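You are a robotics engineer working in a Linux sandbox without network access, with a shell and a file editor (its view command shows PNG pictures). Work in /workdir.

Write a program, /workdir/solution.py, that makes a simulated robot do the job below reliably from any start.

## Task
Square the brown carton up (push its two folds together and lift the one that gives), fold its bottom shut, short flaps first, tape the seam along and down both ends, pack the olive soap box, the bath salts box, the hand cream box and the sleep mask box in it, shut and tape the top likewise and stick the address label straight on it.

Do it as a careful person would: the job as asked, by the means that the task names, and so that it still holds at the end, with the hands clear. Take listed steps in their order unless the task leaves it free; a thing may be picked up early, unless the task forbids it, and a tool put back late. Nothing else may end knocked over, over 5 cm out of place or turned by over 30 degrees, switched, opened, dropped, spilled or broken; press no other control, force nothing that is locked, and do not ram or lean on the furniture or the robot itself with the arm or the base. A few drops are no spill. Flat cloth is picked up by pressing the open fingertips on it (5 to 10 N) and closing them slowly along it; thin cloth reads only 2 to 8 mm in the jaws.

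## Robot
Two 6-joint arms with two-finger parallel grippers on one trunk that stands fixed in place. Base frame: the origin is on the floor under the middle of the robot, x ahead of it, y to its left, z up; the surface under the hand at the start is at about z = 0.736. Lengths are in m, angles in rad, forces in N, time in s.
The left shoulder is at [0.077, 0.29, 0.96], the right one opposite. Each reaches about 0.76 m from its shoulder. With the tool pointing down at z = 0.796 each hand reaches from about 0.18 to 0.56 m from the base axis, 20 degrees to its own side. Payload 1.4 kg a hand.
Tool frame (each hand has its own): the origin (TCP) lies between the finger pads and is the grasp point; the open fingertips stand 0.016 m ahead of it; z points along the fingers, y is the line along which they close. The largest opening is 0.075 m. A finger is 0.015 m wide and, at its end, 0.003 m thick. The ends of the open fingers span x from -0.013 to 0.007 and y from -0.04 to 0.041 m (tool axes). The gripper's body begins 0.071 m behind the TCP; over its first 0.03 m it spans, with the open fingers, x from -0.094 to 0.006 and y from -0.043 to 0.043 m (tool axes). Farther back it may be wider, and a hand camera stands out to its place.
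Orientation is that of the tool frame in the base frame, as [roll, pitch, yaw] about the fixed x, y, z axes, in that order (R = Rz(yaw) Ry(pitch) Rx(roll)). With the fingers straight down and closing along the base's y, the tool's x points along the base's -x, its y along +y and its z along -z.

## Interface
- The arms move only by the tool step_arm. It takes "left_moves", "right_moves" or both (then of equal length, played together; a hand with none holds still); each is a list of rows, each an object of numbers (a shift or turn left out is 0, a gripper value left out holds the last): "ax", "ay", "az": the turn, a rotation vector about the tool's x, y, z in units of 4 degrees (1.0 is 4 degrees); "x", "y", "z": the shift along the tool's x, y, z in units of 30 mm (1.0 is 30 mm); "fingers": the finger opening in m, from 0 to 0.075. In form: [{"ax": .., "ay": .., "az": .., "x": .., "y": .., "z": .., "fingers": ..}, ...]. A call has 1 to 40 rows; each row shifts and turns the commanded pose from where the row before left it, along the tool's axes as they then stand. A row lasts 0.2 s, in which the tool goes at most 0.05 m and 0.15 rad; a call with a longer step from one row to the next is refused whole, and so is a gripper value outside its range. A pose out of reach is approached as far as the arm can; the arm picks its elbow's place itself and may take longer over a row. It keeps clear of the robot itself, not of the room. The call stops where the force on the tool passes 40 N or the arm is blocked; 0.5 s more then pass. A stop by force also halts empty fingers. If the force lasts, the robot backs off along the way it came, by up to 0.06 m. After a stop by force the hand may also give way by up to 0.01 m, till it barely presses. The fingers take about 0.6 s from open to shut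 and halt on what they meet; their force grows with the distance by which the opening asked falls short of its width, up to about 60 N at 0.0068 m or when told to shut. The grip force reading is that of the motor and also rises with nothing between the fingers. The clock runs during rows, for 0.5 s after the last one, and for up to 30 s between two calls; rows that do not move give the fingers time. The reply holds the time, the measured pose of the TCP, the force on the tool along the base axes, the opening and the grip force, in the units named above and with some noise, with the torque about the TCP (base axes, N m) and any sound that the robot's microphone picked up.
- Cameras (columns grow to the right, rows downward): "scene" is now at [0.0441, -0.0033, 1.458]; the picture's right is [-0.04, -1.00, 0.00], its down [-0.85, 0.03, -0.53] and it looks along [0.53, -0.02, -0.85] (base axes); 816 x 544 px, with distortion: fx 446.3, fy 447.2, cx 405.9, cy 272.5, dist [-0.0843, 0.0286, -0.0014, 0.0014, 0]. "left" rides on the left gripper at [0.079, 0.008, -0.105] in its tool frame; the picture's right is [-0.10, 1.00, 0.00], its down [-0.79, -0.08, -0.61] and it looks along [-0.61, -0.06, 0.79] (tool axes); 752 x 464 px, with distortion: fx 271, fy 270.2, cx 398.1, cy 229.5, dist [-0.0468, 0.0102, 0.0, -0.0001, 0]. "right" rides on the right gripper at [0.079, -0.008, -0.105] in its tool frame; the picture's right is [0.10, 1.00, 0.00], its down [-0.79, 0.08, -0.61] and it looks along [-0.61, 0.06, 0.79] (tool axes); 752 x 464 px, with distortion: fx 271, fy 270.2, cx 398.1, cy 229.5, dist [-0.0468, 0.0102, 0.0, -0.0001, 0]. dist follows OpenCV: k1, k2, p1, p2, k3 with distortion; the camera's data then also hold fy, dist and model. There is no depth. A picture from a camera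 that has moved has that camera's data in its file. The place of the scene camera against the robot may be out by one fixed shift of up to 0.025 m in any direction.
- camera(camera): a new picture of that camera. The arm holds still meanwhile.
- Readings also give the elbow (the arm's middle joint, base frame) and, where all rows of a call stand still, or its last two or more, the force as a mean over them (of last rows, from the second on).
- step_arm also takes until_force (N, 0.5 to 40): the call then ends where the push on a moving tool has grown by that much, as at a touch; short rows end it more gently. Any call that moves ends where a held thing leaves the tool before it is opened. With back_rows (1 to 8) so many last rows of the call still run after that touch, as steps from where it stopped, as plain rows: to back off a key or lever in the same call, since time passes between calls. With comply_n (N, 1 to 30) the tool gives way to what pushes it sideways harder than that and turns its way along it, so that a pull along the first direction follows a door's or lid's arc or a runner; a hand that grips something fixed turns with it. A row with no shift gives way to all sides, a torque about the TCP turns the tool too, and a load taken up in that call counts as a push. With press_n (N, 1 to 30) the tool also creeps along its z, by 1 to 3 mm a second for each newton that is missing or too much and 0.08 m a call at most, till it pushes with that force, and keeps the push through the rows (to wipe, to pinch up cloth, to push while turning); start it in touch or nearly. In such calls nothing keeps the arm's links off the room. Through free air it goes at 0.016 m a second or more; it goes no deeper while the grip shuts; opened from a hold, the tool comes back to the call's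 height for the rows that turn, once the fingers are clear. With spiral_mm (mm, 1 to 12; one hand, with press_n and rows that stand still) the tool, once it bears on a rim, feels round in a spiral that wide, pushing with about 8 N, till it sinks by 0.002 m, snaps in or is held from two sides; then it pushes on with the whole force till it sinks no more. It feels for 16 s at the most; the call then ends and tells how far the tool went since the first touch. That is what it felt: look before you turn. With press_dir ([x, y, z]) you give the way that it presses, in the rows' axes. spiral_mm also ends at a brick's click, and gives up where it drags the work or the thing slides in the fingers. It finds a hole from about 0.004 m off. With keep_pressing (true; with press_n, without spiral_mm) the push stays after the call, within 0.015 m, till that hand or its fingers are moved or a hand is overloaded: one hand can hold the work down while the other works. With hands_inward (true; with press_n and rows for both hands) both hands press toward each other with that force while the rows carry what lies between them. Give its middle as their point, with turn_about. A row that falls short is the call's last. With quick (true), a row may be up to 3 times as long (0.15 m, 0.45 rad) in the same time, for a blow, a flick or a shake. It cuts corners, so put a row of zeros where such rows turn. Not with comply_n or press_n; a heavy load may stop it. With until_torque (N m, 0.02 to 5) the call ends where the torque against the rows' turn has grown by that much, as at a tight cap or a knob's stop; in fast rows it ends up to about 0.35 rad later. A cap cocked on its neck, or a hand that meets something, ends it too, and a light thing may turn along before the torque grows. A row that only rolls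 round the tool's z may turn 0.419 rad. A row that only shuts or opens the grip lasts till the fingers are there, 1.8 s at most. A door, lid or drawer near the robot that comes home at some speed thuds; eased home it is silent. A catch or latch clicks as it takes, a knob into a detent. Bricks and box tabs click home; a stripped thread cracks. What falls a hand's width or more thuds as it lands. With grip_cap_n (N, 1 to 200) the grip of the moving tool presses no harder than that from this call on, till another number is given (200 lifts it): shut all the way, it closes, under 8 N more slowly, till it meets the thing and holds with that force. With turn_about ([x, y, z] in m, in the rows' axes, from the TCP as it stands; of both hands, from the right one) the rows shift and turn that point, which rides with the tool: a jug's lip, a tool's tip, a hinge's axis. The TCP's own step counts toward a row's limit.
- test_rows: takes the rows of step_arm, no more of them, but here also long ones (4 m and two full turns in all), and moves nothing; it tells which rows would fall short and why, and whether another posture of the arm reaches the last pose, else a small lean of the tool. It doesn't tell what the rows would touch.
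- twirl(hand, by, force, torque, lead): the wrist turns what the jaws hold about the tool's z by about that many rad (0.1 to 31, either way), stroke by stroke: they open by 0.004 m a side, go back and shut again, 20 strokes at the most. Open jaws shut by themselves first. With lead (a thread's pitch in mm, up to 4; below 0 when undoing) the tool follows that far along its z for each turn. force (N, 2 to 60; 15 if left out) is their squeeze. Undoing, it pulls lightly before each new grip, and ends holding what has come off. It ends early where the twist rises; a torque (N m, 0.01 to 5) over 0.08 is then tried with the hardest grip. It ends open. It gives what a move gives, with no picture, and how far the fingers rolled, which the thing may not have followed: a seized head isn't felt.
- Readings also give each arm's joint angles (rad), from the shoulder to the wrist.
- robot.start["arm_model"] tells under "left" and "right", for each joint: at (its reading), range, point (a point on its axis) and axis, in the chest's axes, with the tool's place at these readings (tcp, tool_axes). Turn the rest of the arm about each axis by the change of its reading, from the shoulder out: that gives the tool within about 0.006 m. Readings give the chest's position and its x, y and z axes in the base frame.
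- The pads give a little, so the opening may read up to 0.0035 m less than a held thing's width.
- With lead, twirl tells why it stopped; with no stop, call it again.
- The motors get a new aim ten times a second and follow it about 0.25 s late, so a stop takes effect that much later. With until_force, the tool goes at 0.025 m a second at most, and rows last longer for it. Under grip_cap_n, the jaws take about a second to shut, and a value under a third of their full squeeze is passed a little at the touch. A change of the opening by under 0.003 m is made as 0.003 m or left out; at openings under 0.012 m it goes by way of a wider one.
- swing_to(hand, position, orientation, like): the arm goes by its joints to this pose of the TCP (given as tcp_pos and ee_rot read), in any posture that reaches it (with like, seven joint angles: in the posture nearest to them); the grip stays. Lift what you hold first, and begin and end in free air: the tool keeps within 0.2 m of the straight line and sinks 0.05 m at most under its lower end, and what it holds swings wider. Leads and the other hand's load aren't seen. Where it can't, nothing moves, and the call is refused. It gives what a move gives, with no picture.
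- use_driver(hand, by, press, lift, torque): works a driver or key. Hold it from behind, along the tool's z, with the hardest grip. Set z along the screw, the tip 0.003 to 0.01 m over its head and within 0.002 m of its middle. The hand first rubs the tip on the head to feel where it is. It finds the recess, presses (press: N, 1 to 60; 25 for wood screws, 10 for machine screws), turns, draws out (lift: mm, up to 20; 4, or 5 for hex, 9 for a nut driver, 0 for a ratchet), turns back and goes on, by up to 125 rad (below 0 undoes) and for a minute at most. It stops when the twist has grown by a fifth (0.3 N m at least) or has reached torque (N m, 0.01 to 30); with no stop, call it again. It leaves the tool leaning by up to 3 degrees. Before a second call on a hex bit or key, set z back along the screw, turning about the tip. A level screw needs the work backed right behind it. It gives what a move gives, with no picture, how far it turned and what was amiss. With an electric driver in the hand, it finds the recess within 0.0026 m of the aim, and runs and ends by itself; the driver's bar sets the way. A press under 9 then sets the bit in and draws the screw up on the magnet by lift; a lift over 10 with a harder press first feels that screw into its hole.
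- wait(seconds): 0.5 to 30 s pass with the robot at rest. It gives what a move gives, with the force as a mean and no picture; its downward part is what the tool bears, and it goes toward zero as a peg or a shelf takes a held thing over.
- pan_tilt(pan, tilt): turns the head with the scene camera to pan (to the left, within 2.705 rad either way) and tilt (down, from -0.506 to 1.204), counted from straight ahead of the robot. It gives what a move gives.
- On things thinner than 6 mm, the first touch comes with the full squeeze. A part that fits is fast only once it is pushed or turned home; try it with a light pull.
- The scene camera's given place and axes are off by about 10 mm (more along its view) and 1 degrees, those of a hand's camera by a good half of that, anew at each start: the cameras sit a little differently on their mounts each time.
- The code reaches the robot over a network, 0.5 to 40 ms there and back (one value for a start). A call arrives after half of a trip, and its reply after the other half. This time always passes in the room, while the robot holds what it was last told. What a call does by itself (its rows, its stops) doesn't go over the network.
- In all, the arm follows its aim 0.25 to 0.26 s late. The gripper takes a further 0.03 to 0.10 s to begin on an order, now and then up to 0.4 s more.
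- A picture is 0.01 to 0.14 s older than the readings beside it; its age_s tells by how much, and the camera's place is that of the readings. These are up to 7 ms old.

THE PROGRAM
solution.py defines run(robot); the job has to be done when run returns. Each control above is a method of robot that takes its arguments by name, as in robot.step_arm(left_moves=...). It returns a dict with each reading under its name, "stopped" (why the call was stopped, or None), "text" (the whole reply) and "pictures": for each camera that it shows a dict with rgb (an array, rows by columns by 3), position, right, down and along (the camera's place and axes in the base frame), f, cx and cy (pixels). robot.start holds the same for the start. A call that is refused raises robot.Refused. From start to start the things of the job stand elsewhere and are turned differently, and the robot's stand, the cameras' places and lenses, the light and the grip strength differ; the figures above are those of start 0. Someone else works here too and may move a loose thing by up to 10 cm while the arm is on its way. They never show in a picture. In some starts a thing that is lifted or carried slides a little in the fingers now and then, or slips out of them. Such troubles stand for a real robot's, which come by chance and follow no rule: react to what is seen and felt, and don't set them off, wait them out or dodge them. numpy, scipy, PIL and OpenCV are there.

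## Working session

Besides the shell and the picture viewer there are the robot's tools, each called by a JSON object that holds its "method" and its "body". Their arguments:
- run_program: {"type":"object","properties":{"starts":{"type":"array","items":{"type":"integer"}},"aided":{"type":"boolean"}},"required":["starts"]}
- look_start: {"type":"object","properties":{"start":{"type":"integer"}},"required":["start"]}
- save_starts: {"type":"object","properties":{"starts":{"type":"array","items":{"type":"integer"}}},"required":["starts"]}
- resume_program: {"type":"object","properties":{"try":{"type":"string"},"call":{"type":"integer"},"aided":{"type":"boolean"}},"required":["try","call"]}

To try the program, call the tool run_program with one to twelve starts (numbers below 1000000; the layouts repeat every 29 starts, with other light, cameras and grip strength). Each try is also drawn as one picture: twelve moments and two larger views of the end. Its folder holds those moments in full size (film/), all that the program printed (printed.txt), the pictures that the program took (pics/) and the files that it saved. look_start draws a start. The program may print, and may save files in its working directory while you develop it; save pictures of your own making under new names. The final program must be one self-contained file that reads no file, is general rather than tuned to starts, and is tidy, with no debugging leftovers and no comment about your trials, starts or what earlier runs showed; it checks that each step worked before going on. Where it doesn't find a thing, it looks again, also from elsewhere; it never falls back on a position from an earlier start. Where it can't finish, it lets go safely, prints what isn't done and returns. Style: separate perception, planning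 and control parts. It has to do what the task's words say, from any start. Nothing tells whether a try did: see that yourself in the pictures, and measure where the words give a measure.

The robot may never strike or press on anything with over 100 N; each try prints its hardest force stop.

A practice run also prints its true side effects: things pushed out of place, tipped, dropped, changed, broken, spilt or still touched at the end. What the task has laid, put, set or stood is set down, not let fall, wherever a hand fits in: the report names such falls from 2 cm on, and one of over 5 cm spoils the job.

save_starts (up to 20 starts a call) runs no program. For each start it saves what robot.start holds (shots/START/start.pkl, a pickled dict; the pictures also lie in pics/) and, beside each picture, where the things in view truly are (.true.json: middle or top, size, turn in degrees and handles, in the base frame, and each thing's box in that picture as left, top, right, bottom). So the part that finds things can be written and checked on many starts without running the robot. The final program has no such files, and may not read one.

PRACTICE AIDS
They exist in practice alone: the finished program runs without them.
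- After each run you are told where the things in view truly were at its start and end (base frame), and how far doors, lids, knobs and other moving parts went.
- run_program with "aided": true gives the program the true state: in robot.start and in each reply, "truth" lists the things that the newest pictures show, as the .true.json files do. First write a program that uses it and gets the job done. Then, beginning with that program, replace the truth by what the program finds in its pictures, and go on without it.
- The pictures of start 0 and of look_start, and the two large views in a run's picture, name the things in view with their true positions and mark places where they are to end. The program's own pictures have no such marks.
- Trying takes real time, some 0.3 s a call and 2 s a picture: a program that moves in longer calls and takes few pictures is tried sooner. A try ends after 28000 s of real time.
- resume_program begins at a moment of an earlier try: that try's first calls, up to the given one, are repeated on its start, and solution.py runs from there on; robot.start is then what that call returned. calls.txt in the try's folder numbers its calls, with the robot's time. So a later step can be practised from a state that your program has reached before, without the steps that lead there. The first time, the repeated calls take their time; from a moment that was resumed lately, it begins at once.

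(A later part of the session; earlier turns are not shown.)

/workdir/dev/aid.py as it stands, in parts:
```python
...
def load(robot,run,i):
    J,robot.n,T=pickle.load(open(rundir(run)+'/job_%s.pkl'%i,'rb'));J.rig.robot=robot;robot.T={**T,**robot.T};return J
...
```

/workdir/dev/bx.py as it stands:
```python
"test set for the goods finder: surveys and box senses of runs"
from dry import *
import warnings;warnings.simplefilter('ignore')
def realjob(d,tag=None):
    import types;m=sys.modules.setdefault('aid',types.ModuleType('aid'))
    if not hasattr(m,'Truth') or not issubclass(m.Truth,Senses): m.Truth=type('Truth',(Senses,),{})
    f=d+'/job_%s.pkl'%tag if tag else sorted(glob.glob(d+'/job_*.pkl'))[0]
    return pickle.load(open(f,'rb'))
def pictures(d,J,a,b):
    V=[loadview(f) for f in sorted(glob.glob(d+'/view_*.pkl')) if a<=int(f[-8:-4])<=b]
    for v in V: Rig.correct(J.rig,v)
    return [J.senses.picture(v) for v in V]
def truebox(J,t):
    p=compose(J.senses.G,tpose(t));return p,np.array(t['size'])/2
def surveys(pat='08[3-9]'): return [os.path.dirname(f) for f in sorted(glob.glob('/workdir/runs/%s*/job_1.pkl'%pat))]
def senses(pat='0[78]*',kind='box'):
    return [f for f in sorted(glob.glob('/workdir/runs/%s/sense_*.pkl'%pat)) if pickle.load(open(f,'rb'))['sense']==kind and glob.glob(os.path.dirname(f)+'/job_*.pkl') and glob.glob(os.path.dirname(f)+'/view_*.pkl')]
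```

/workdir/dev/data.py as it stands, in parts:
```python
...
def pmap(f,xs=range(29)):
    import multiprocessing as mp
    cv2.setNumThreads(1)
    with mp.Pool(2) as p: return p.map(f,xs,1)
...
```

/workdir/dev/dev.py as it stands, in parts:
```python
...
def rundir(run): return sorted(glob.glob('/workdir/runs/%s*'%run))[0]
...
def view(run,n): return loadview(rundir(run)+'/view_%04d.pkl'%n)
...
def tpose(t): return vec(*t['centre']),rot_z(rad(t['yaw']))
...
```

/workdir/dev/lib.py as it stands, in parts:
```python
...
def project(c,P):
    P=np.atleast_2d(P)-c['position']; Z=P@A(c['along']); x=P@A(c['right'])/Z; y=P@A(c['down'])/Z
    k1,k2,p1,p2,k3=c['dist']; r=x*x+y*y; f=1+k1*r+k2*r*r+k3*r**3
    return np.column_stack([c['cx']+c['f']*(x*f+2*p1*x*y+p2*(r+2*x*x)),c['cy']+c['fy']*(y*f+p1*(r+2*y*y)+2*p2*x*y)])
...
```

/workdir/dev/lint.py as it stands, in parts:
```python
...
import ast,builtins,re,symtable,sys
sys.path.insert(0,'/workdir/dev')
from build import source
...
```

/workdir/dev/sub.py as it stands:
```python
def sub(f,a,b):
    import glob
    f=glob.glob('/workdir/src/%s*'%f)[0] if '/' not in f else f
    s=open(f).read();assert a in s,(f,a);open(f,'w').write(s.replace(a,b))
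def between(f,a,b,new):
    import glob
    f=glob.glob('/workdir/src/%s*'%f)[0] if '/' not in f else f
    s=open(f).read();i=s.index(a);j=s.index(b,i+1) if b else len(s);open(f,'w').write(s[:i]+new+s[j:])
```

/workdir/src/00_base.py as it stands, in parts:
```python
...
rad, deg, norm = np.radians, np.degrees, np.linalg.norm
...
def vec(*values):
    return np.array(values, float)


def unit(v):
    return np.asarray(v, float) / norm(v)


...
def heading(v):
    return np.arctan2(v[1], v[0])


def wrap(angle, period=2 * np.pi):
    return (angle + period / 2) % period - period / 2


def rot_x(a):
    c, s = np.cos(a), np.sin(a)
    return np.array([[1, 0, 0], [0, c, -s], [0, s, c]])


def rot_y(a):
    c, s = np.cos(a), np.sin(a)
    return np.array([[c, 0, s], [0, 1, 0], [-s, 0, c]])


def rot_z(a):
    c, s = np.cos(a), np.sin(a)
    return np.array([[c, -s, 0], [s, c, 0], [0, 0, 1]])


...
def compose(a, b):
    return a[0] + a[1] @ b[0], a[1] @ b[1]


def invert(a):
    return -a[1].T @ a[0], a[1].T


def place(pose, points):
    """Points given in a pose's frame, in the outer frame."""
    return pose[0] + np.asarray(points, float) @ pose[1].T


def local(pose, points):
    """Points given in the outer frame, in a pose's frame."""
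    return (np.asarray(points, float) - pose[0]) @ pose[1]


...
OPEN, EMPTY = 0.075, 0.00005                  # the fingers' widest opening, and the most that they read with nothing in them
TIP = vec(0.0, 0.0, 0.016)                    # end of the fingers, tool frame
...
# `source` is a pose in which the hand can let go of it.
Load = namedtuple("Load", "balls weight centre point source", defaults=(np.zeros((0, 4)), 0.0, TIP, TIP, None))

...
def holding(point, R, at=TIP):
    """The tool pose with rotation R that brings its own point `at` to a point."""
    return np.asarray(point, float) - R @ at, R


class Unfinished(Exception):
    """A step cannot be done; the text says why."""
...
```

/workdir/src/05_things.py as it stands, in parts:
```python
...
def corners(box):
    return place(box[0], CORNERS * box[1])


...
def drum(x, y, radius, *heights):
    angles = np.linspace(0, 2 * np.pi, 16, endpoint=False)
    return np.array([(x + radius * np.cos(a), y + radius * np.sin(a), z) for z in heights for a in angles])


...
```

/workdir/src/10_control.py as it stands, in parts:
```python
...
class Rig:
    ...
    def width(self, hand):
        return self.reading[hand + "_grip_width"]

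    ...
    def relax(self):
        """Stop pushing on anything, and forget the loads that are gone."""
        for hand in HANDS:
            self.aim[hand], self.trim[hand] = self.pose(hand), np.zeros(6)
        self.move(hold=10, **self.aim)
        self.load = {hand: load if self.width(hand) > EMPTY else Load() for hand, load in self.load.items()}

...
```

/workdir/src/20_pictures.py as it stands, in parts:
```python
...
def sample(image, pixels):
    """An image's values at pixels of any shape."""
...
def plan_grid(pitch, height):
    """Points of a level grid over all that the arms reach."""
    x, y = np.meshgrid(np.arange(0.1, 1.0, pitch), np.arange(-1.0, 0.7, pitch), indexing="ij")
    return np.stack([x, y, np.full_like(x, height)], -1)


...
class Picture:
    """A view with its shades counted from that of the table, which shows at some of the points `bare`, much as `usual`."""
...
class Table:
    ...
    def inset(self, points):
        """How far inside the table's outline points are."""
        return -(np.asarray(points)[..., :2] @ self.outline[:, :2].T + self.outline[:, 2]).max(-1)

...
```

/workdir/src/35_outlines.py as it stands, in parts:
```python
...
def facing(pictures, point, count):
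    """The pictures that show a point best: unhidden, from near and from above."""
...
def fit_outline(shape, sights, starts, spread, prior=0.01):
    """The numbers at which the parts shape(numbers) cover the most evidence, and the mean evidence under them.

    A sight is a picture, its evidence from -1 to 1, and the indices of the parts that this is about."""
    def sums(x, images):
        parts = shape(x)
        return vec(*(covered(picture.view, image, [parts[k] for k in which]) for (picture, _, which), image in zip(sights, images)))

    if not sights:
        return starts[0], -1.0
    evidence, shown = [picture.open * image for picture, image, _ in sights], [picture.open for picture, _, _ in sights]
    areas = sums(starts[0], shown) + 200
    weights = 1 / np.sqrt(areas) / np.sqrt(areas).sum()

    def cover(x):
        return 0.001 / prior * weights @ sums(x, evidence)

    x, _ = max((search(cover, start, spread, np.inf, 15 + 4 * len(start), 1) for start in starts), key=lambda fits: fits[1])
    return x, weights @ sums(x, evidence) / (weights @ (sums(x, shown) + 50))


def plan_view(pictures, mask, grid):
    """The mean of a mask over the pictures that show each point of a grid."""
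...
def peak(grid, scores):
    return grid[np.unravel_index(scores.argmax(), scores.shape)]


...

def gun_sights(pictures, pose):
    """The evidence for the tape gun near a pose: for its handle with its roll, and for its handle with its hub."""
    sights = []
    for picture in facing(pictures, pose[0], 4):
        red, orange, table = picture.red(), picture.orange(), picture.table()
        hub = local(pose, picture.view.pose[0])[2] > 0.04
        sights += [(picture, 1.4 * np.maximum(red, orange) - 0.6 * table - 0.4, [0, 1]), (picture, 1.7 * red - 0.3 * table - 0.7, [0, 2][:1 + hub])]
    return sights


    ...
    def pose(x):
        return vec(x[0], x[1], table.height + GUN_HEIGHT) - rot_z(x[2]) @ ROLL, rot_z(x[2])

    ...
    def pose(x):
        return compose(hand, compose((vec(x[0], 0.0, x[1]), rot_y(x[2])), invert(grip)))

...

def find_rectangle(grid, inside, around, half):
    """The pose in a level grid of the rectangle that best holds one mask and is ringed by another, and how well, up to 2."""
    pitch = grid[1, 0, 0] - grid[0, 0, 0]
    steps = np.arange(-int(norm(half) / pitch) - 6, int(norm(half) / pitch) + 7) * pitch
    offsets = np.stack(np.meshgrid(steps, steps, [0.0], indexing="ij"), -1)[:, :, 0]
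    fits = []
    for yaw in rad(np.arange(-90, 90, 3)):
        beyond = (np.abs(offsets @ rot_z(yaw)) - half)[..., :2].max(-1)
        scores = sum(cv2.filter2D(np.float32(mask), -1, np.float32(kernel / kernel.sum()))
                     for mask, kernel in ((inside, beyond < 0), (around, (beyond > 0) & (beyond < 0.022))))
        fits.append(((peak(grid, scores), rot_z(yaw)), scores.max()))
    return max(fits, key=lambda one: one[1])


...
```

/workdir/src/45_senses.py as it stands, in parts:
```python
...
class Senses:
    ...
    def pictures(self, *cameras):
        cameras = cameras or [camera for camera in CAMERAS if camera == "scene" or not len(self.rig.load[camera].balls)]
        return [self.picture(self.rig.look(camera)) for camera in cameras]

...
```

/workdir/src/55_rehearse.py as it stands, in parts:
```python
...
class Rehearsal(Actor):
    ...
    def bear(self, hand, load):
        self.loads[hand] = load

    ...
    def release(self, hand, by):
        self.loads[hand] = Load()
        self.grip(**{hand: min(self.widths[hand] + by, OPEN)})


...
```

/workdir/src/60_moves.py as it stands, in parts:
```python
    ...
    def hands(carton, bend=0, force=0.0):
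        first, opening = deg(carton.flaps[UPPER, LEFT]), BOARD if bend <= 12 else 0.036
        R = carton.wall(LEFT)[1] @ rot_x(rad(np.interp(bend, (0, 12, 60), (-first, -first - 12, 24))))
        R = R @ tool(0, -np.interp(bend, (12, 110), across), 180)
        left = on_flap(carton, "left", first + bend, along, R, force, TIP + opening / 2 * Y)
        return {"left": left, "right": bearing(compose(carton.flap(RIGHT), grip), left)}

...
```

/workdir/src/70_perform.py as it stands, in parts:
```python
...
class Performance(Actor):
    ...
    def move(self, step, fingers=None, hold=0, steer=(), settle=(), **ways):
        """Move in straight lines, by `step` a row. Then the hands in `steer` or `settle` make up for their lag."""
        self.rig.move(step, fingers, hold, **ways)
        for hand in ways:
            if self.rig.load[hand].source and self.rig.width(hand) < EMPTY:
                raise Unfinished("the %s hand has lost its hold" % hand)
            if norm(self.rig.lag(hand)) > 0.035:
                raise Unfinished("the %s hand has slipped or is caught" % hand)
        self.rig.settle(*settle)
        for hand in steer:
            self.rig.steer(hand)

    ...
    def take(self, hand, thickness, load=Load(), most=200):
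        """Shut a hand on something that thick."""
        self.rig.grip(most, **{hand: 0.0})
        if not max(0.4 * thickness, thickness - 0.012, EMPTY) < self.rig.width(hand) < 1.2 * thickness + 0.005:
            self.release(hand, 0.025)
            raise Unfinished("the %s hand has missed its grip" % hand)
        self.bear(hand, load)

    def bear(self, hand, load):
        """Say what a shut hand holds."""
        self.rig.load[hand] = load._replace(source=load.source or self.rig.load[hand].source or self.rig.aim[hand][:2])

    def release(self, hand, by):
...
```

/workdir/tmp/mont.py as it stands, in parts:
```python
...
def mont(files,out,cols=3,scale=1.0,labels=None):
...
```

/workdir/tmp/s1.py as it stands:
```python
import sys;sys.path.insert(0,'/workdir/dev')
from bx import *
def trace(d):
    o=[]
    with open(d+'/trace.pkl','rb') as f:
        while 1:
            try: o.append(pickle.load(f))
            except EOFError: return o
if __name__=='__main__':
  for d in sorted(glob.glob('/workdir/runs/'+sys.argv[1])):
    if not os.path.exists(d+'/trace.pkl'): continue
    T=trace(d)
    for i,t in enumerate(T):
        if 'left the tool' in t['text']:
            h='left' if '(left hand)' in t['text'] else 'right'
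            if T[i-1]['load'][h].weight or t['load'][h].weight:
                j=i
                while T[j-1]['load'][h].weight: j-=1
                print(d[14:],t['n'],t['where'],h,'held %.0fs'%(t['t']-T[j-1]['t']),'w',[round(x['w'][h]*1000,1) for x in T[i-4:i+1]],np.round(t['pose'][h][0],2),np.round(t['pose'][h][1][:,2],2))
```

View /workdir/tmp/m0.png

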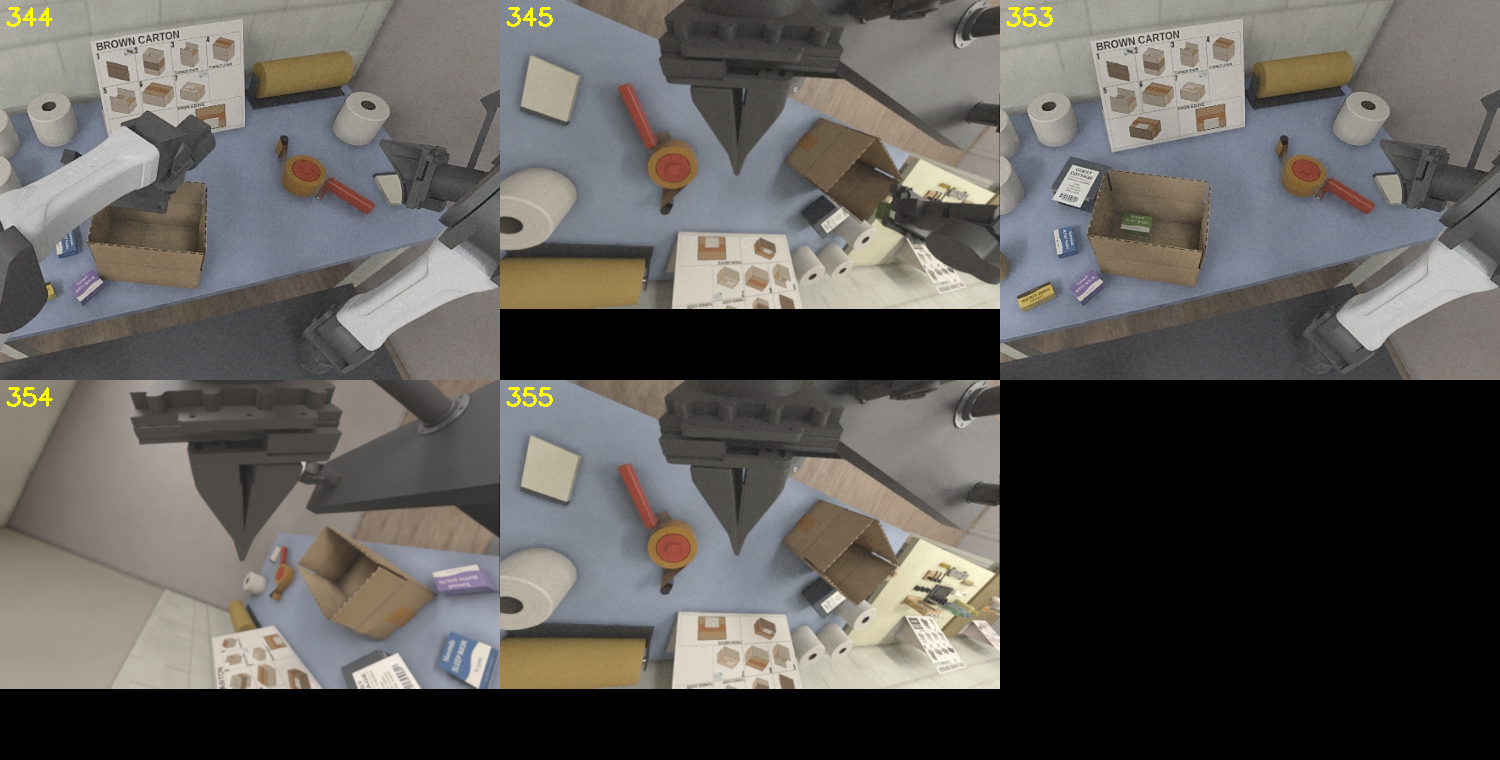

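```bash
cd /workdir && cat > tmp/a.py <<'E'
import sys;sys.path.insert(0,'/workdir/tmp')
from s1 import *
for d in sorted(glob.glob('/workdir/runs/'+sys.argv[1])):
  T=trace(d);o=[]
  for i,t in enumerate(T[1:],1):
    if t['where'].startswith('put_box'):
      for h in HANDS:
        p=T[i-1]
        if p['load'][h].weight and not t['load'][h].weight:
            n=min(GOODS,key=lambda n:norm(vec(*p['T'][n]['centre'])-p['pose'][h][0]) if n in p['T'] else 9)
            if n not in t['T']: continue
            o.append('%s %.0f t%d'%(np.round(1000*(p['pose'][h][0]-p['aim'][h][0])).astype(int),1000*(p['T'][n]['centre'][2]-t['T'][n]['centre'][2]),p['T'][n]['tilt']))
  print(d[-2:],' '.join(' | '.join(o).split()))
E
cp tmp/a.py tmp/pb.py; python3 tmp/pb.py '096*'
```

```text
69 [ 0 -1 1] 4 t2 | [-1 0 0] 13 t25 | [ 1 -3 0] 1 t1 | [2 1 2] 7 t23 | [2 2 2] 7 t11 | [3 2 4] 3 t4 | [-3 1 -2] 0 t0 | [4 2 4] 8 t2
70 [-1 0 0] 6 t8 | [2 0 2] 13 t26 | [-1 -1 1] 12 t8 | [0 2 0] 14 t28 | [ 0 -1 1] 2 t2 | [3 0 3] 1 t2 | [ 2 -3 3] 3 t8 | [1 0 1] 1 t4 | [3 2 0] 1 t2
73 [1 0 1] 5 t4 | [0 0 3] 10 t1 | [0 1 3] 10 t18 | [ 2 -3 0] 4 t3 | [2 1 2] 14 t25 | [-1 1 -1] 9 t20 | [-1 -1 0] 8 t25 | [-1 -2 2] 10 t3 | [1 2 2] 6 t5 | [ 1 -1 1] 6 t2 | [1 1 1] 2 t4
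80 [ 0 -1 -1] 5 t1 | [-3 -2 -1] 14 t24 | [-1 -1 1] 5 t1 | [ 1 1 -1] 2 t24 | [-1 -1 2] 5 t3 | [1 0 0] 1 t2 | [0 0 0] 7 t5 | [0 0 0] 3 t6
81 [0 0 3] 3 t8 | [3 0 4] 18 t23 | [1 0 0] 14 t23 | [6 1 8] 8 t24 | [ 3 -1 3] 7 t4 | [-3 1 2] 4 t9 | [ 1 -3 2] 2 t6 | [-1 -1 1] 4 t2
82 [ 0 -2 3] 11 t8 | [-1 0 0] 14 t26 | [-1 1 0] 3 t3 | [0 0 1] 14 t25 | [-1 -1 3] 8 t4 | [ 0 -2 2] 4 t1 | [0 0 0] 8 t10 | [2 1 2] 3 t2
83 [ 2 -4 3] 10 t10 | [0 0 0] 2 t4
84 [-1 0 -2] 11 t26 | [-1 1 0] 7 t12 | [3 0 5] 16 t21 | [1 1 1] 5 t1 | [2 1 1] 3 t1 | [ 0 -2 1] 2 t1 | [0 0 1] 4 t4
85 [ 0 -1 0] 14 t25 | [ 0 -1 2] 5 t4 | [ 1 -1 1] 9 t26 | [1 1 3] 3 t4 | [ 1 -1 2] 8 t3 | [-1 -1 2] 3 t6
86 [-2 -2 0] 12 t20 | [0 0 0] 7 t4 | [ 3 -3 3] 3 t2 | [ 2 -2 1] 18 t26 | [-1 0 1] 4 t6 | [-2 -1 -2] 6 t25 | [1 2 3] 7 t0 | [-4 -2 -2] 2 t0 | [0 0 2] 2 t4 | [2 1 1] 6 t3
87 
88 [0 0 1] 8 t1 | [ 5 -7 15] 30 t29 | [-1 0 1] 13 t15 | [0 1 0] 5 t26 | [-2 1 1] 2 t3 | [1 0 0] 2 t2 | [ 2 -3 6] 5 t2
```

```bash
cd /workdir && sed -n '/^def drum/,/^GUN_PARTS/p' src/05_things.py; sed -n '/^def tpose/,/^def /p' dev/*.py; cat > tmp/a.py <<'E'
import sys;sys.path.insert(0,'/workdir/tmp')
from s1 import *
d=rundir('096_start87');J,n,T=realjob(d,'end')
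P=pictures(d,J,217,229)
for p in P: print(p.view.n,p.view.name,np.round(p.view.pose[0],2),{k:v for k,v in p.view.truth.get('red tape gun',{}).items() if k in('centre','yaw','tilt','handles','foot_top_z')})
g=P[2].view.truth['red tape gun'];print(g)
E
python3 tmp/a.py
```

```text
def drum(x, y, radius, *heights):
    angles = np.linspace(0, 2 * np.pi, 16, endpoint=False)
    return np.array([(x + radius * np.cos(a), y + radius * np.sin(a), z) for z in heights for a in angles])


# The tape gun: x from its handle to its roller, z along the roll's axis and up when it lies on its plate.
GUN_HEIGHT, GUN_WEIGHT = 0.029, 4.3
ROLL, ROLLER, GUN_CENTRE = vec(0.04, 0.01, 0.0), vec(0.141, -0.05, 0.0), vec(0.026, 0.0, -0.01)
HANDLE = (vec(-0.09, -0.018, 0.0), np.eye(3)), vec(0.063, 0.011, 0.015)
GUN_BOXES = [HANDLE, ((ROLL, np.eye(3)), vec(0.048, 0.048, 0.029)), ((vec(0.115, -0.035, 0.0), rot_z(-0.5)), vec(0.042, 0.018, 0.029))]
GUN_ROOM = (vec(0.0, -0.02, 0.0), np.eye(3)), vec(0.16, 0.085, GUN_HEIGHT)
GUN_BALLS = np.array([(x, -0.018, 0.0, 0.018) for x in (-0.14, -0.115, -0.09, -0.04)]
                     + [(0.04 + 0.028 * np.cos(a), 0.01 + 0.028 * np.sin(a), 0.0, 0.029) for a in np.arange(6) * np.pi / 3]
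                     + [(x, y, z, 0.015) for x, y in ((0.141, -0.05), (0.11, -0.033)) for z in (-0.014, 0.014)])
GUN_FEET = drum(0.03, 0.0, 0.05, 0.0)[::4]
GUN_PARTS = [corners(HANDLE), drum(0.04, 0.01, 0.0527, -0.024, 0.024), drum(0.04, 0.01, 0.036, 0.024)]
def tpose(t): return vec(*t['centre']),rot_z(rad(t['yaw']))
WN=['front','right','back','left']
def true_carton(T,guess=None,quiet=True):
217 scene [ 0.04 -0.03  1.46] {'centre': [0.557, -0.469, 0.763], 'yaw': 107.0, 'tilt': 175, 'foot_top_z': [0.722, 0.805], 'handles': [[0.567, -0.563, 0.757]]}
218 left [0.42 0.33 1.24] {'centre': [0.556, -0.469, 0.764], 'yaw': 107.0, 'tilt': 174, 'foot_top_z': [0.722, 0.806], 'handles': [[0.567, -0.563, 0.757]]}
219 right [ 0.3  -0.56  1.16] {'centre': [0.557, -0.469, 0.764], 'yaw': 107.0, 'tilt': 175, 'foot_top_z': [0.722, 0.806], 'handles': [[0.567, -0.563, 0.757]]}
221 scene [ 0.04 -0.03  1.46] {'centre': [0.554, -0.47, 0.764], 'yaw': 106.0, 'tilt': 174, 'foot_top_z': [0.721, 0.806], 'handles': [[0.564, -0.565, 0.757]]}
224 right [ 0.56 -0.31  0.98] {'centre': [0.552, -0.473, 0.763], 'yaw': 106.0, 'tilt': 176, 'foot_top_z': [0.723, 0.804], 'handles': [[0.561, -0.567, 0.757]]}
226 right [ 0.36 -0.74  1.09] {'centre': [0.549, -0.474, 0.764], 'yaw': 105.0, 'tilt': 174, 'foot_top_z': [0.721, 0.806], 'handles': [[0.558, -0.568, 0.757]]}
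228 scene [ 0.04 -0.03  1.46] {}
{'name': 'red tape gun', 'centre': [0.557, -0.469, 0.764], 'size': [0.307, 0.125, 0.058], 'yaw': 107.0, 'tilt': 175, 'foot_top_z': [0.722, 0.806], 'handles': [[0.567, -0.563, 0.757]]}
```

```bash
cd /workdir && cat > tmp/a.py <<'E'
import sys;sys.path.insert(0,'/workdir/tmp')
from s1 import *
d=rundir('096_start87');J,n,T=realjob(d,'end')
P=pictures(d,J,217,229);ims=[]
for p in P:
    if p.view.n in(217,219,224,226):
        g=p.view.truth['red tape gun'];G=compose(J.senses.G,tpose(g));G=(G[0],G[1]@rot_y(-rad(4))@rot_x(np.pi))
        xs,ys=np.arange(-.17,.21,.0005),np.arange(-.11,.09,.0005)
        grid=np.stack(np.meshgrid(xs,ys,[-0.029]),-1)[:,:,0]
        px=p.view.project(place(G,grid)).astype(np.float32)
        im=cv2.remap(bgr(p.view),px[...,0],px[...,1],cv2.INTER_CUBIC)
        for x in np.arange(-.15,.2,.05):
            for y in np.arange(-.1,.09,.05): cv2.circle(im,(int((x+.17)/.0005),int((y+.11)/.0005)),2 if abs(x)+abs(y)>.001 else 5,(0,255,0),-1)
        ims.append(im)
mont(ims,'/workdir/tmp/m0.png',2,1)
E
rm -f tmp/m0.png; python3 tmp/a.py; sed -n '/^class Picture/,/^class Table/p' src/20_pictures.py
```

```text
class Picture:
    """A view with its shades counted from that of the table, which shows at some of the points `bare`, much as `usual`."""

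    def __init__(self, view, bare, usual=None):
        self.view, self.open, plain = view, unhidden(view), shades(view)
        pixels = view.project(bare)
        values = sample(plain, pixels)[sample(self.open, pixels) > 0.99]
        values = values if usual is None else values[(np.abs(values - usual) < (0.3, 0.07, 0.04)).all(1)]
        self.base = coolest_common(values) if len(values) > 40 else np.zeros(3) if usual is None else usual
        self.light, self.warm, self.green = np.moveaxis(plain - np.float32(self.base), -1, 0).copy()

    def table(self):
        return within(self.warm + 0.08 * self.light, -0.075, 0.07, 0.04) * within(self.green, -0.055, 0.055, 0.04) * within(self.light, -0.7, 0.33, 0.1)

    def board(self):
        return within(self.warm, 0.42, 2.0, 0.2) * within(self.green, -0.15, 0.25, 0.1)

    def white(self):
        return within(self.warm, 0.1, 0.4, 0.05) * within(self.green, -0.09, 0.09, 0.04) * within(self.light, 0.1, 3.0, 0.2)

    def dark(self):
        return within(self.warm, 0.05, 0.25, 0.04) * within(self.green, -0.09, 0.09, 0.04) * within(self.light, -3.0, -0.3, 0.15)

    def red(self):
        return within(self.warm, 0.5, 4.0, 0.2) * within(self.green, -2.0, -0.15, 0.1)

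    def orange(self):
        return within(self.warm, 0.88, 4.0, 0.15) * within(self.green, -0.15, 2.0, 0.1)

    def print_of(self, name):
        """1 where the main colour of one of the goods shows."""
        warm, green = self.warm, self.green
        margins = ((green - 0.12, green - 0.33 * warm - 0.02),
                   (-0.11 - green, 0.3 - warm, -green + 0.5 * warm - 0.05),
                   (green + 0.25 * warm + 0.2 * np.clip(self.light, 0, 0.3) - 0.335, green - 0.41 * warm + 0.27, 0.33 * warm - green),
                   (-0.1 - warm, green - 0.5 * warm + 0.03))[GOODS.index(name)]
        return within(np.min(margins, 0), 0.0, 9.0, 0.03)


class Table:
```

View /workdir/tmp/m0.png

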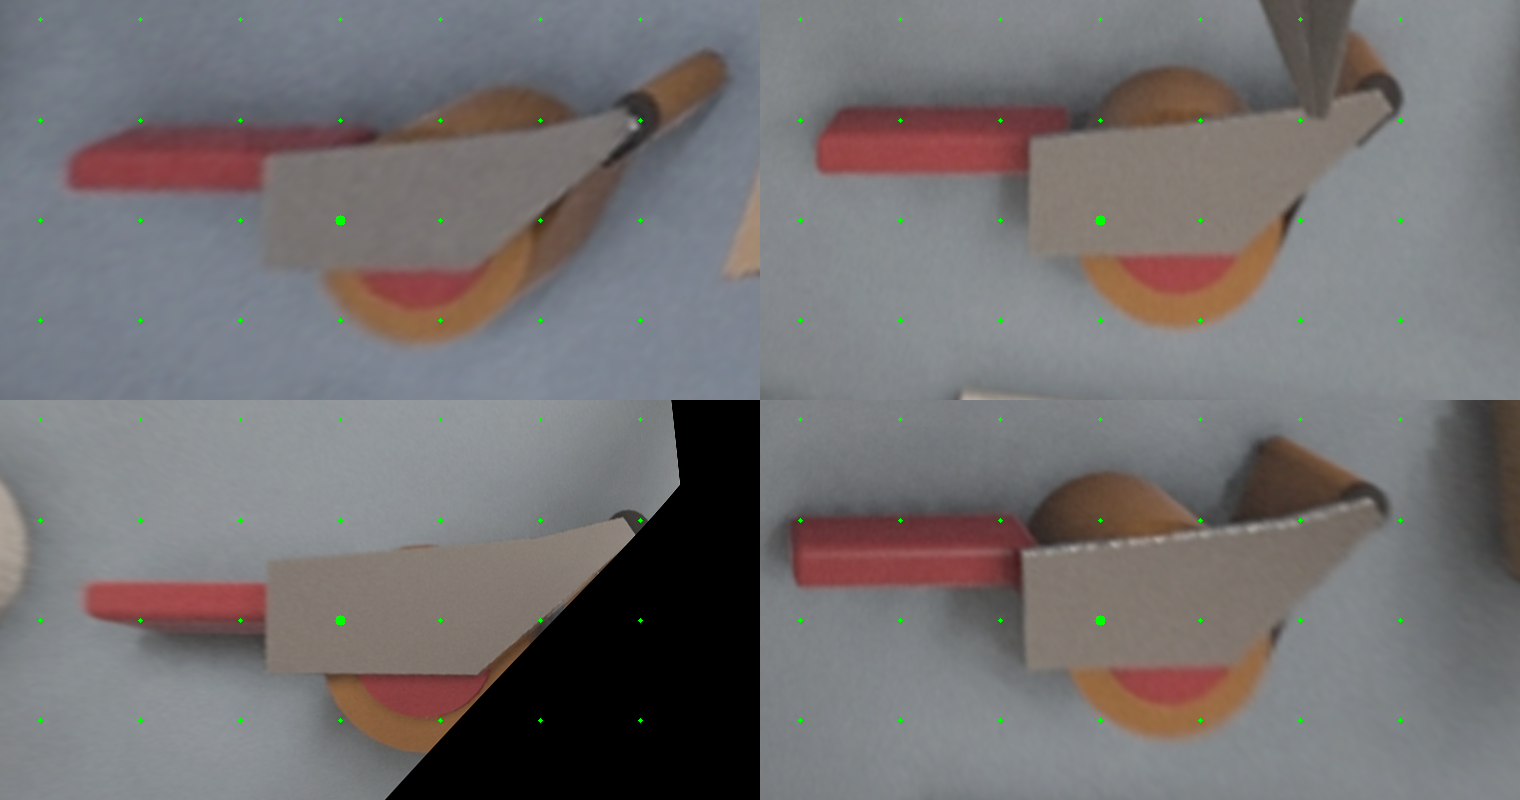

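```bash
cd /workdir && cat dev/sub.py && grep -n "def tool" -A6 src/00_base.py && grep -n "def swung" -A5 src/00_base.py && grep -n "def holding" -A4 src/00_base.py && grep -n "JOINT_M.. *[=,]" src/00_base.py | head -3; sed -n 190,196p src/00_base.py; cat > tmp/e.py <<'E'
import sys;sys.path.insert(0,'/workdir/dev')
from sub import *
sub('00','''"balls weight centre point source", defaults=(np.zeros((0, 4)), 0.0, TIP, TIP, None))''','''"balls weight centre point source least", defaults=(np.zeros((0, 4)), 0.0, TIP, TIP, None, -1.0))''')
sub('10','''load if self.width(hand) > EMPTY else''','''load if self.width(hand) > load.least else''')
sub('70','''if self.rig.load[hand].source and self.rig.width(hand) < EMPTY:''','''if self.rig.width(hand) < self.rig.load[hand].least:''')
sub('70','''        if not max(0.4 * thickness, thickness - 0.012, EMPTY) < self.rig.width(hand) < 1.2 * thickness + 0.005:
            self.release(hand, 0.025)
            raise Unfinished("the %s hand has missed its grip" % hand)
        self.bear(hand, load)
''','''        least = max(0.4 * thickness, thickness - 0.012, EMPTY)
        if not least < self.rig.width(hand) < 1.2 * thickness + 0.005:
            self.release(hand, 0.025)
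            raise Unfinished("the %s hand has missed its grip" % hand)
        self.rig.load[hand] = load._replace(source=self.rig.load[hand].source or self.rig.aim[hand][:2], least=max(least / 2, EMPTY))
''')
sub('70','''        self.rig.load[hand] = load._replace(source=load.source or self.rig.load[hand].source or self.rig.aim[hand][:2])
''','''        self.rig.load[hand] = load._replace(source=load.source or self.rig.load[hand].source, least=self.rig.load[hand].least)
''')
sub('05','''GUN_PARTS = [corners(HANDLE), drum(0.04, 0.01, 0.0527, -0.024, 0.024), drum(0.04, 0.01, 0.036, 0.024)]
''','''GUN_PARTS = {"handle": corners(HANDLE), "roll": drum(0.04, 0.01, 0.0527, -0.024, 0.024), "hub": drum(0.04, 0.01, 0.036, 0.024),
             "plate": np.array([(x, y, -GUN_HEIGHT) for x, y in ((-0.037, -0.033), (0.145, -0.052), (0.072, 0.024), (-0.037, 0.024))]),
             "roll beside plate": drum(0.04, 0.01, 0.0527, -0.024)[1:8]}
ABOUT_HANDLE = 2 * HANDLE[0][0] * Y, rot_x(np.pi)      # the half turn that leaves the handle where it is
''')
sub('35','''    A sight is a picture, its evidence from -1 to 1, and the indices of the parts that this is about."""''','''    A sight is a picture, its evidence from -1 to 1, and the keys of the parts that this is about."""''')
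between('35','def gun_sights','def find_rectangle','''def fit_gun(pictures, pose, start, spread, prior):
    """The tape gun's pose(numbers) that best fits its red handle and hub, its orange roll and its grey plate; or None."""
    sights = []
    for picture in facing(pictures, pose(start)[0], 4):
        red, orange, table, eye = picture.red(), picture.orange(), picture.table(), local(pose(start), picture.view.pose[0])
        coloured, behind = np.maximum(red, orange), unit(eye)[2] < -0.5
        sights += [(picture, 1.4 * coloured - 0.6 * table - 0.4, ["handle", "roll beside plate" if behind else "roll"]),
                   (picture, 1.7 * red - 0.3 * table - 0.7, ["handle", "hub"] if eye[2] > 0.04 else ["handle"])]
        sights += [(picture, 0.7 - 1.7 * coloured - table, ["plate"])] if behind else []
    x, quality = fit_outline(lambda x: {name: place(pose(x), part) for name, part in GUN_PARTS.items()}, sights, [start], spread, prior)
    return pose(x) if quality > 0.45 else None


def find_gun(pictures, table):
    """The pose of the tape gun as it lies on the table, on its plate or else on its hub; or None."""
    grid = plan_grid(0.005, table.height + 2 * GUN_HEIGHT)
    red, orange = (plan_view(pictures, mask, grid) * (table.inset(grid) > -0.1) for mask in (Picture.red, Picture.orange))
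    hub = peak(grid, cv2.GaussianBlur(red, (0, 0), 4) * cv2.GaussianBlur(orange, (0, 0), 9))
    handle = HANDLE[0][0] + np.outer(np.linspace(-0.06, 0.06, 20), X)

    def fit(side, hub_shown):
        def pose(x):
            return holding(vec(x[0], x[1], table.height + GUN_HEIGHT), rot_z(x[2]) @ side, hub_shown)

        start = max(((*hub[:2], yaw) for yaw in rad(np.arange(0, 360, 4))),
                    key=lambda x: sample(red, (place(pose(x), handle) - grid[0, 0])[:, 1::-1] / 0.005).sum())
        return fit_gun(pictures, pose, start, (0.01, 0.01, 0.1), 0.002)

    return fit(np.eye(3), ROLL) or fit(rot_x(np.pi), ROLL + 0.027 * Y)


def find_gun_grip(pictures, hand, grip):
    """The hand's pose on the gun that it holds, which may have slid and tipped between the fingers; or None."""
    gun = fit_gun(pictures, lambda x: compose(hand, compose((vec(x[0], 0.0, x[1]), rot_y(x[2])), invert(grip))),
                  np.zeros(3), (0.005, 0.003, 0.08), 0.3)
    return gun and compose(invert(gun), hand)


''')
E
python3 tmp/e.py; cat > tmp/g1.py <<'E'
"gun finder on stored senses"
import sys;sys.path.insert(0,'/workdir/dev')
from bx import *
Q=[];_f=sol.fit_outline
def fo(*a,**k): r=_f(*a,**k);Q.append(round(float(r[1]),2));return r
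sol.fit_outline=fo
def one(f):
    d=os.path.dirname(f);J=realjob(d)[0];s=pickle.load(open(f,'rb'));Q.clear()
    P=pictures(d,J,*s['views']);o=[]
    for PP in [P]+([P[:3]] if len(P)>3 else []):
        g=find_gun(PP,J.table);t=s['true']
        o.append(None if g is None else (int(g[1][2,2]),t and round(1000*norm((g[0]-t[0])[:2])),t and round(deg(wrap(heading(g[1][:,0])-heading(t[1][:,0]))),1)))
    return f[14:],o,list(Q)
if __name__=='__main__':
    R=list(pmap(one,senses(sys.argv[1],'gun')))
    for r in R:
        if any(o is None or o[0]<0 or (o[1] or 0)>6 or abs(o[2] or 0)>2.5 for o in r[1]) or min(r[2])<.6: print(r)
    print(len(R))
E
python3 tmp/g1.py '096*'
```

```text
def sub(f,a,b):
    import glob
    f=glob.glob('/workdir/src/%s*'%f)[0] if '/' not in f else f
    s=open(f).read();assert a in s,(f,a);open(f,'w').write(s.replace(a,b))
def between(f,a,b,new):
    import glob
    f=glob.glob('/workdir/src/%s*'%f)[0] if '/' not in f else f
    s=open(f).read();i=s.index(a);j=s.index(b,i+1) if b else len(s);open(f,'w').write(s[:i]+new+s[j:])
304:def tool(yaw=0.0, pitch=0.0, roll=0.0):
305-    """Tool rotation from degrees: pitch 0 points down and 90 level, toward the heading yaw."""
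306-    return rot_z(rad(yaw)) @ rot_y(-rad(pitch)) @ DOWN @ rot_z(rad(roll))
307-
308-
309-def holding(point, R, at=TIP):
310-    """The tool pose with rotation R that brings its own point `at` to a point."""
109:def swung(pose, pivot, rotation):
110-    """The pose turned about a point by a rotation vector."""
111-    Q = turn(rotation)
112-    return pivot + Q @ (pose[0] - pivot), Q @ pose[1]
113-
114-
309:def holding(point, R, at=TIP):
310-    """The tool pose with rotation R that brings its own point `at` to a point."""
311-    return np.asarray(point, float) - R @ at, R
312-
313-
170:JOINT_MIN = vec(-2.58, -1.535, 0.035, -1.535, 0.035, -2.059)
171:JOINT_MAX = vec(2.58, 2.059, 3.054, 1.535, 3.106, 2.059)
298:        return np.append(np.minimum(q - self.offset - JOINT_MIN, JOINT_MAX - q + self.offset) - SHUNNED, 10 * spare + np.clip(20 * spare, -0.08, 0))


# What a hand holds, in its tool frame: balls that cover it, its weight and where that acts, and its working point.
# `source` is a pose in which the hand can let go of it.
Load = namedtuple("Load", "balls weight centre point source", defaults=(np.zeros((0, 4)), 0.0, TIP, TIP, None))


('096_start69/sense_0205.pkl', [(1, 8, np.float64(-1.8))], [0.8])
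('096_start70/sense_0155.pkl', [(1, 12, np.float64(-0.4))], [0.79])
('096_start70/sense_0167.pkl', [(1, 5, np.float64(-0.2))], [0.56])
('096_start73/sense_0190.pkl', [(1, 8, np.float64(0.3))], [0.86])
('096_start73/sense_0268.pkl', [(1, 9, np.float64(-0.8))], [0.81])
('096_start73/sense_0646.pkl', [(1, 7, np.float64(-0.7))], [0.81])
('096_start80/sense_0071.pkl', [(1, 7, np.float64(-1.5))], [0.83])
('096_start80/sense_0206.pkl', [(1, 8, np.float64(-1.0))], [0.8])
('096_start80/sense_0569.pkl', [(1, 7, np.float64(2.5))], [0.77])
('096_start80/sense_0577.pkl', [(1, 8, np.float64(5.9))], [0.91])
('096_start80/sense_0606.pkl', [(1, 7, np.float64(-1.4))], [0.82])
('096_start82/sense_0136.pkl', [(1, 12, np.float64(-0.5))], [0.57])
('096_start82/sense_0202.pkl', [(1, 8, np.float64(0.0))], [0.8])
('096_start82/sense_0564.pkl', [(1, 9, np.float64(-0.9))], [0.81])
('096_start87/sense_0229.pkl', [(-1, 3, np.float64(0.5)), (-1, 7, np.float64(2.3))], [-0.06, 0.5, -0.08, 0.45])
('096_start87/sense_0245.pkl', [(-1, 3, np.float64(1.0)), (-1, 9, np.float64(2.4))], [-0.02, 0.51, -0.07, 0.48])
('096_start87/sense_0261.pkl', [(-1, 5, np.float64(-0.9)), (-1, 10, np.float64(0.7))], [-0.02, 0.51, -0.08, 0.49])
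('096_start87/sense_0277.pkl', [(-1, 7, np.float64(-0.0)), (-1, 12, np.float64(1.8))], [-0.02, 0.53, -0.08, 0.49])
('096_start87/sense_0293.pkl', [(-1, 4, np.float64(1.2)), None], [-0.0, 0.5, -0.08, 0.42])
102
```

```bash
cd /workdir && cat > tmp/e.py <<'E'
import sys;sys.path.insert(0,'/workdir/dev')
from sub import *
sub('00','''# `source` is a pose in which the hand can let go of it.''','''# `source` is a pose in which the hand can let go of it; at an opening under `least` it is lost.''')
sub('35','0.7 - 1.7 * coloured - table, ["plate"]','1 - 2 * coloured - 1.3 * table, ["plate"]')
sub('35','''    return pose(x) if quality > 0.45 else None


def find_gun(''','''    return pose(x) if quality > 0.42 else None


def find_gun(''')
E
python3 tmp/e.py; cat > tmp/g2.py <<'E'
"forced flipped fit on normal guns; gun grips"
import sys;sys.path.insert(0,'/workdir/tmp')
from g1 import *
_g=sol.fit_gun
def two(f):
    sol.fit_gun=lambda *a:_g(*a) and None
    r=one(f);sol.fit_gun=_g;return r
R=list(pmap(two,senses('096*','gun')))
print(sorted(q for r in R if '87/' not in r[0] for q in r[2][1::2])[-10:],[r[2] for r in R if '87/' in r[0]])
def grip(f):
    d=os.path.dirname(f);J=realjob(d)[0];s=pickle.load(open(f,'rb'));Q.clear();P=pictures(d,J,*s['views'])
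    g=find_gun_grip(P,P[0].view.hands['right'],s['expected']);return Q[0],g and np.round(1000*(local(g,ROLLER)-local(s['got'],ROLLER))).astype(int).tolist()
print(list(pmap(grip,senses('096*','gun_grip'))))
E
python3 tmp/g2.py
```

```text
[0.41, 0.43, 0.47, 0.49, 0.51, 0.51, 0.53, 0.57, 0.59, 0.77] [[0.81, 0.0], [0.63, 0.0], [0.79, 0.12], [-0.06, 0.62, -0.08, 0.55], [-0.02, 0.62, -0.07, 0.58], [-0.02, 0.63, -0.08, 0.59], [-0.02, 0.64, -0.08, 0.6], [-0.0, 0.61, -0.08, 0.5]]
[(0.72, [0, 0, 0]), (0.77, [0, 0, 0]), (0.76, [0, 0, 0]), (0.73, [0, 0, 0]), (0.82, [0, 0, 0]), (0.8, [0, 0, 0]), (0.8, [0, 0, 0]), (0.8, [0, 0, 0]), (0.85, [0, 0, 0]), (0.83, [0, 0, 0]), (0.81, [0, 0, 0]), (0.78, [0, 0, 0]), (0.83, [0, 0, 0]), (0.82, [0, 0, 0]), (0.76, [0, 0, 0]), (0.69, [0, 0, 0]), (0.66, [0, 0, 0]), (0.66, [0, 0, 0]), (0.58, [0, 0, 0]), (0.76, [0, 0, 0]), (0.39, None), (0.69, [0, 0, 0])]
```

```bash
cd /workdir && cat > tmp/e.py <<'E'
import sys;sys.path.insert(0,'/workdir/dev')
from sub import *
between('35','    sights = []\n    for picture in facing(pictures, pose(start)','    x, quality = fit_outline(lambda x: {name','''    sights, plate_up = [], pose(start)[1][2, 2] < -0.9
    for picture in facing(pictures, pose(start)[0], 4):
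        red, table = picture.red(), picture.table()
        coloured, hub_shows = np.maximum(red, picture.orange()), local(pose(start), picture.view.pose[0])[2] > 0.04
        sights += [(picture, 1.4 * coloured - 0.6 * table - 0.4, ["handle", "roll beside plate" if plate_up else "roll"]),
                   (picture, 1.7 * red - 0.3 * table - 0.7, ["handle", "hub"] if hub_shows else ["handle"])]
        sights += [(picture, 1 - 2 * coloured - 1.3 * table, ["plate"])] if plate_up else []
''')
sub('35','quality > 0.42','quality > 0.45')
E
python3 tmp/e.py; python3 tmp/g2.py
```

```text
[0.41, 0.44, 0.47, 0.51, 0.53, 0.57, 0.59, 0.6, 0.64, 0.77] [[0.81, 0.0], [0.63, 0.02], [0.79, 0.12], [-0.06, 0.62, -0.08, 0.55], [-0.02, 0.62, -0.07, 0.58], [-0.02, 0.63, -0.08, 0.59], [-0.02, 0.64, -0.08, 0.6], [-0.0, 0.61, -0.08, 0.58]]
[(0.72, [0, 0, 0]), (0.77, [0, 0, 0]), (0.76, [0, 0, 0]), (0.73, [0, 0, 0]), (0.82, [0, 0, 0]), (0.8, [0, 0, 0]), (0.8, [0, 0, 0]), (0.8, [0, 0, 0]), (0.85, [0, 0, 0]), (0.83, [0, 0, 0]), (0.81, [0, 0, 0]), (0.78, [0, 0, 0]), (0.83, [0, 0, 0]), (0.82, [0, 0, 0]), (0.76, [0, 0, 0]), (0.69, [0, 0, 0]), (0.66, [0, 0, 0]), (0.66, [0, 0, 0]), (0.58, [0, 0, 0]), (0.76, [0, 0, 0]), (0.39, None), (0.69, [0, 0, 0])]
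```

```bash
cd /workdir && cat >> tmp/g2.py <<'E'
print([(r[0],r[2]) for r in R if '87/' not in r[0] and max(r[2][1::2])>.5]);print(senses('096*','gun_grip')[-2])
E
python3 tmp/g2.py | tail -2; grep -h -B2 -A3 "gun in the hand" runs/096*/log.txt | cut -c1-200
```

```text
[('096_start69/sense_0131.pkl', [0.79, 0.6]), ('096_start69/sense_0743.pkl', [0.8, 0.64]), ('096_start80/sense_0059.pkl', [0.88, 0.77]), ('096_start82/sense_0124.pkl', [0.81, 0.53]), ('096_start84/sense_0588.pkl', [0.85, 0.59]), ('096_start85/sense_0155.pkl', [0.8, 0.57]), ('096_start85/sense_0685.pkl', [0.76, 0.51])]
/workdir/runs/096_start88/sense_0620.pkl
> #604 tape (0.42 -0.18 -62) 
#620 gun_grip d[-10 -2 3] r[0 8 0] FAILED
Trouble with shutting and taping the top: the tape gun in the hand is not to be seen.
> #637 tape (0.42 -0.18 -62) 
  #660 heard: rip
  #661 heard: snap, rip
```

```bash
cd /workdir && cat > tmp/a.py <<'E'
import sys;sys.path.insert(0,'/workdir/tmp')
from g1 import *
_g=sol.fit_gun;ims=[]
for f in ('096_start80/sense_0059.pkl','096_start69/sense_0743.pkl'):
    f='/workdir/runs/'+f;d=os.path.dirname(f);J=realjob(d)[0];s=pickle.load(open(f,'rb'));P=pictures(d,J,*s['views']);G=[]
    sol.fit_gun=lambda *a:G.append(_g(*a))
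    find_gun(P,J.table)
    for p in P:
        im=bgr(p.view).copy()
        for k in('handle','plate','roll beside plate'): cv2.polylines(im,[cv2.convexHull(np.int32(p.view.project(place(G[1],GUN_PARTS[k]))))],True,(0,255,0))
        ims.append(cv2.resize(im,(500,320)))
mont(ims,'/workdir/tmp/m0.png',4,1)
E
rm -f tmp/m0.png; python3 tmp/a.py
```

```text
(no output)
```

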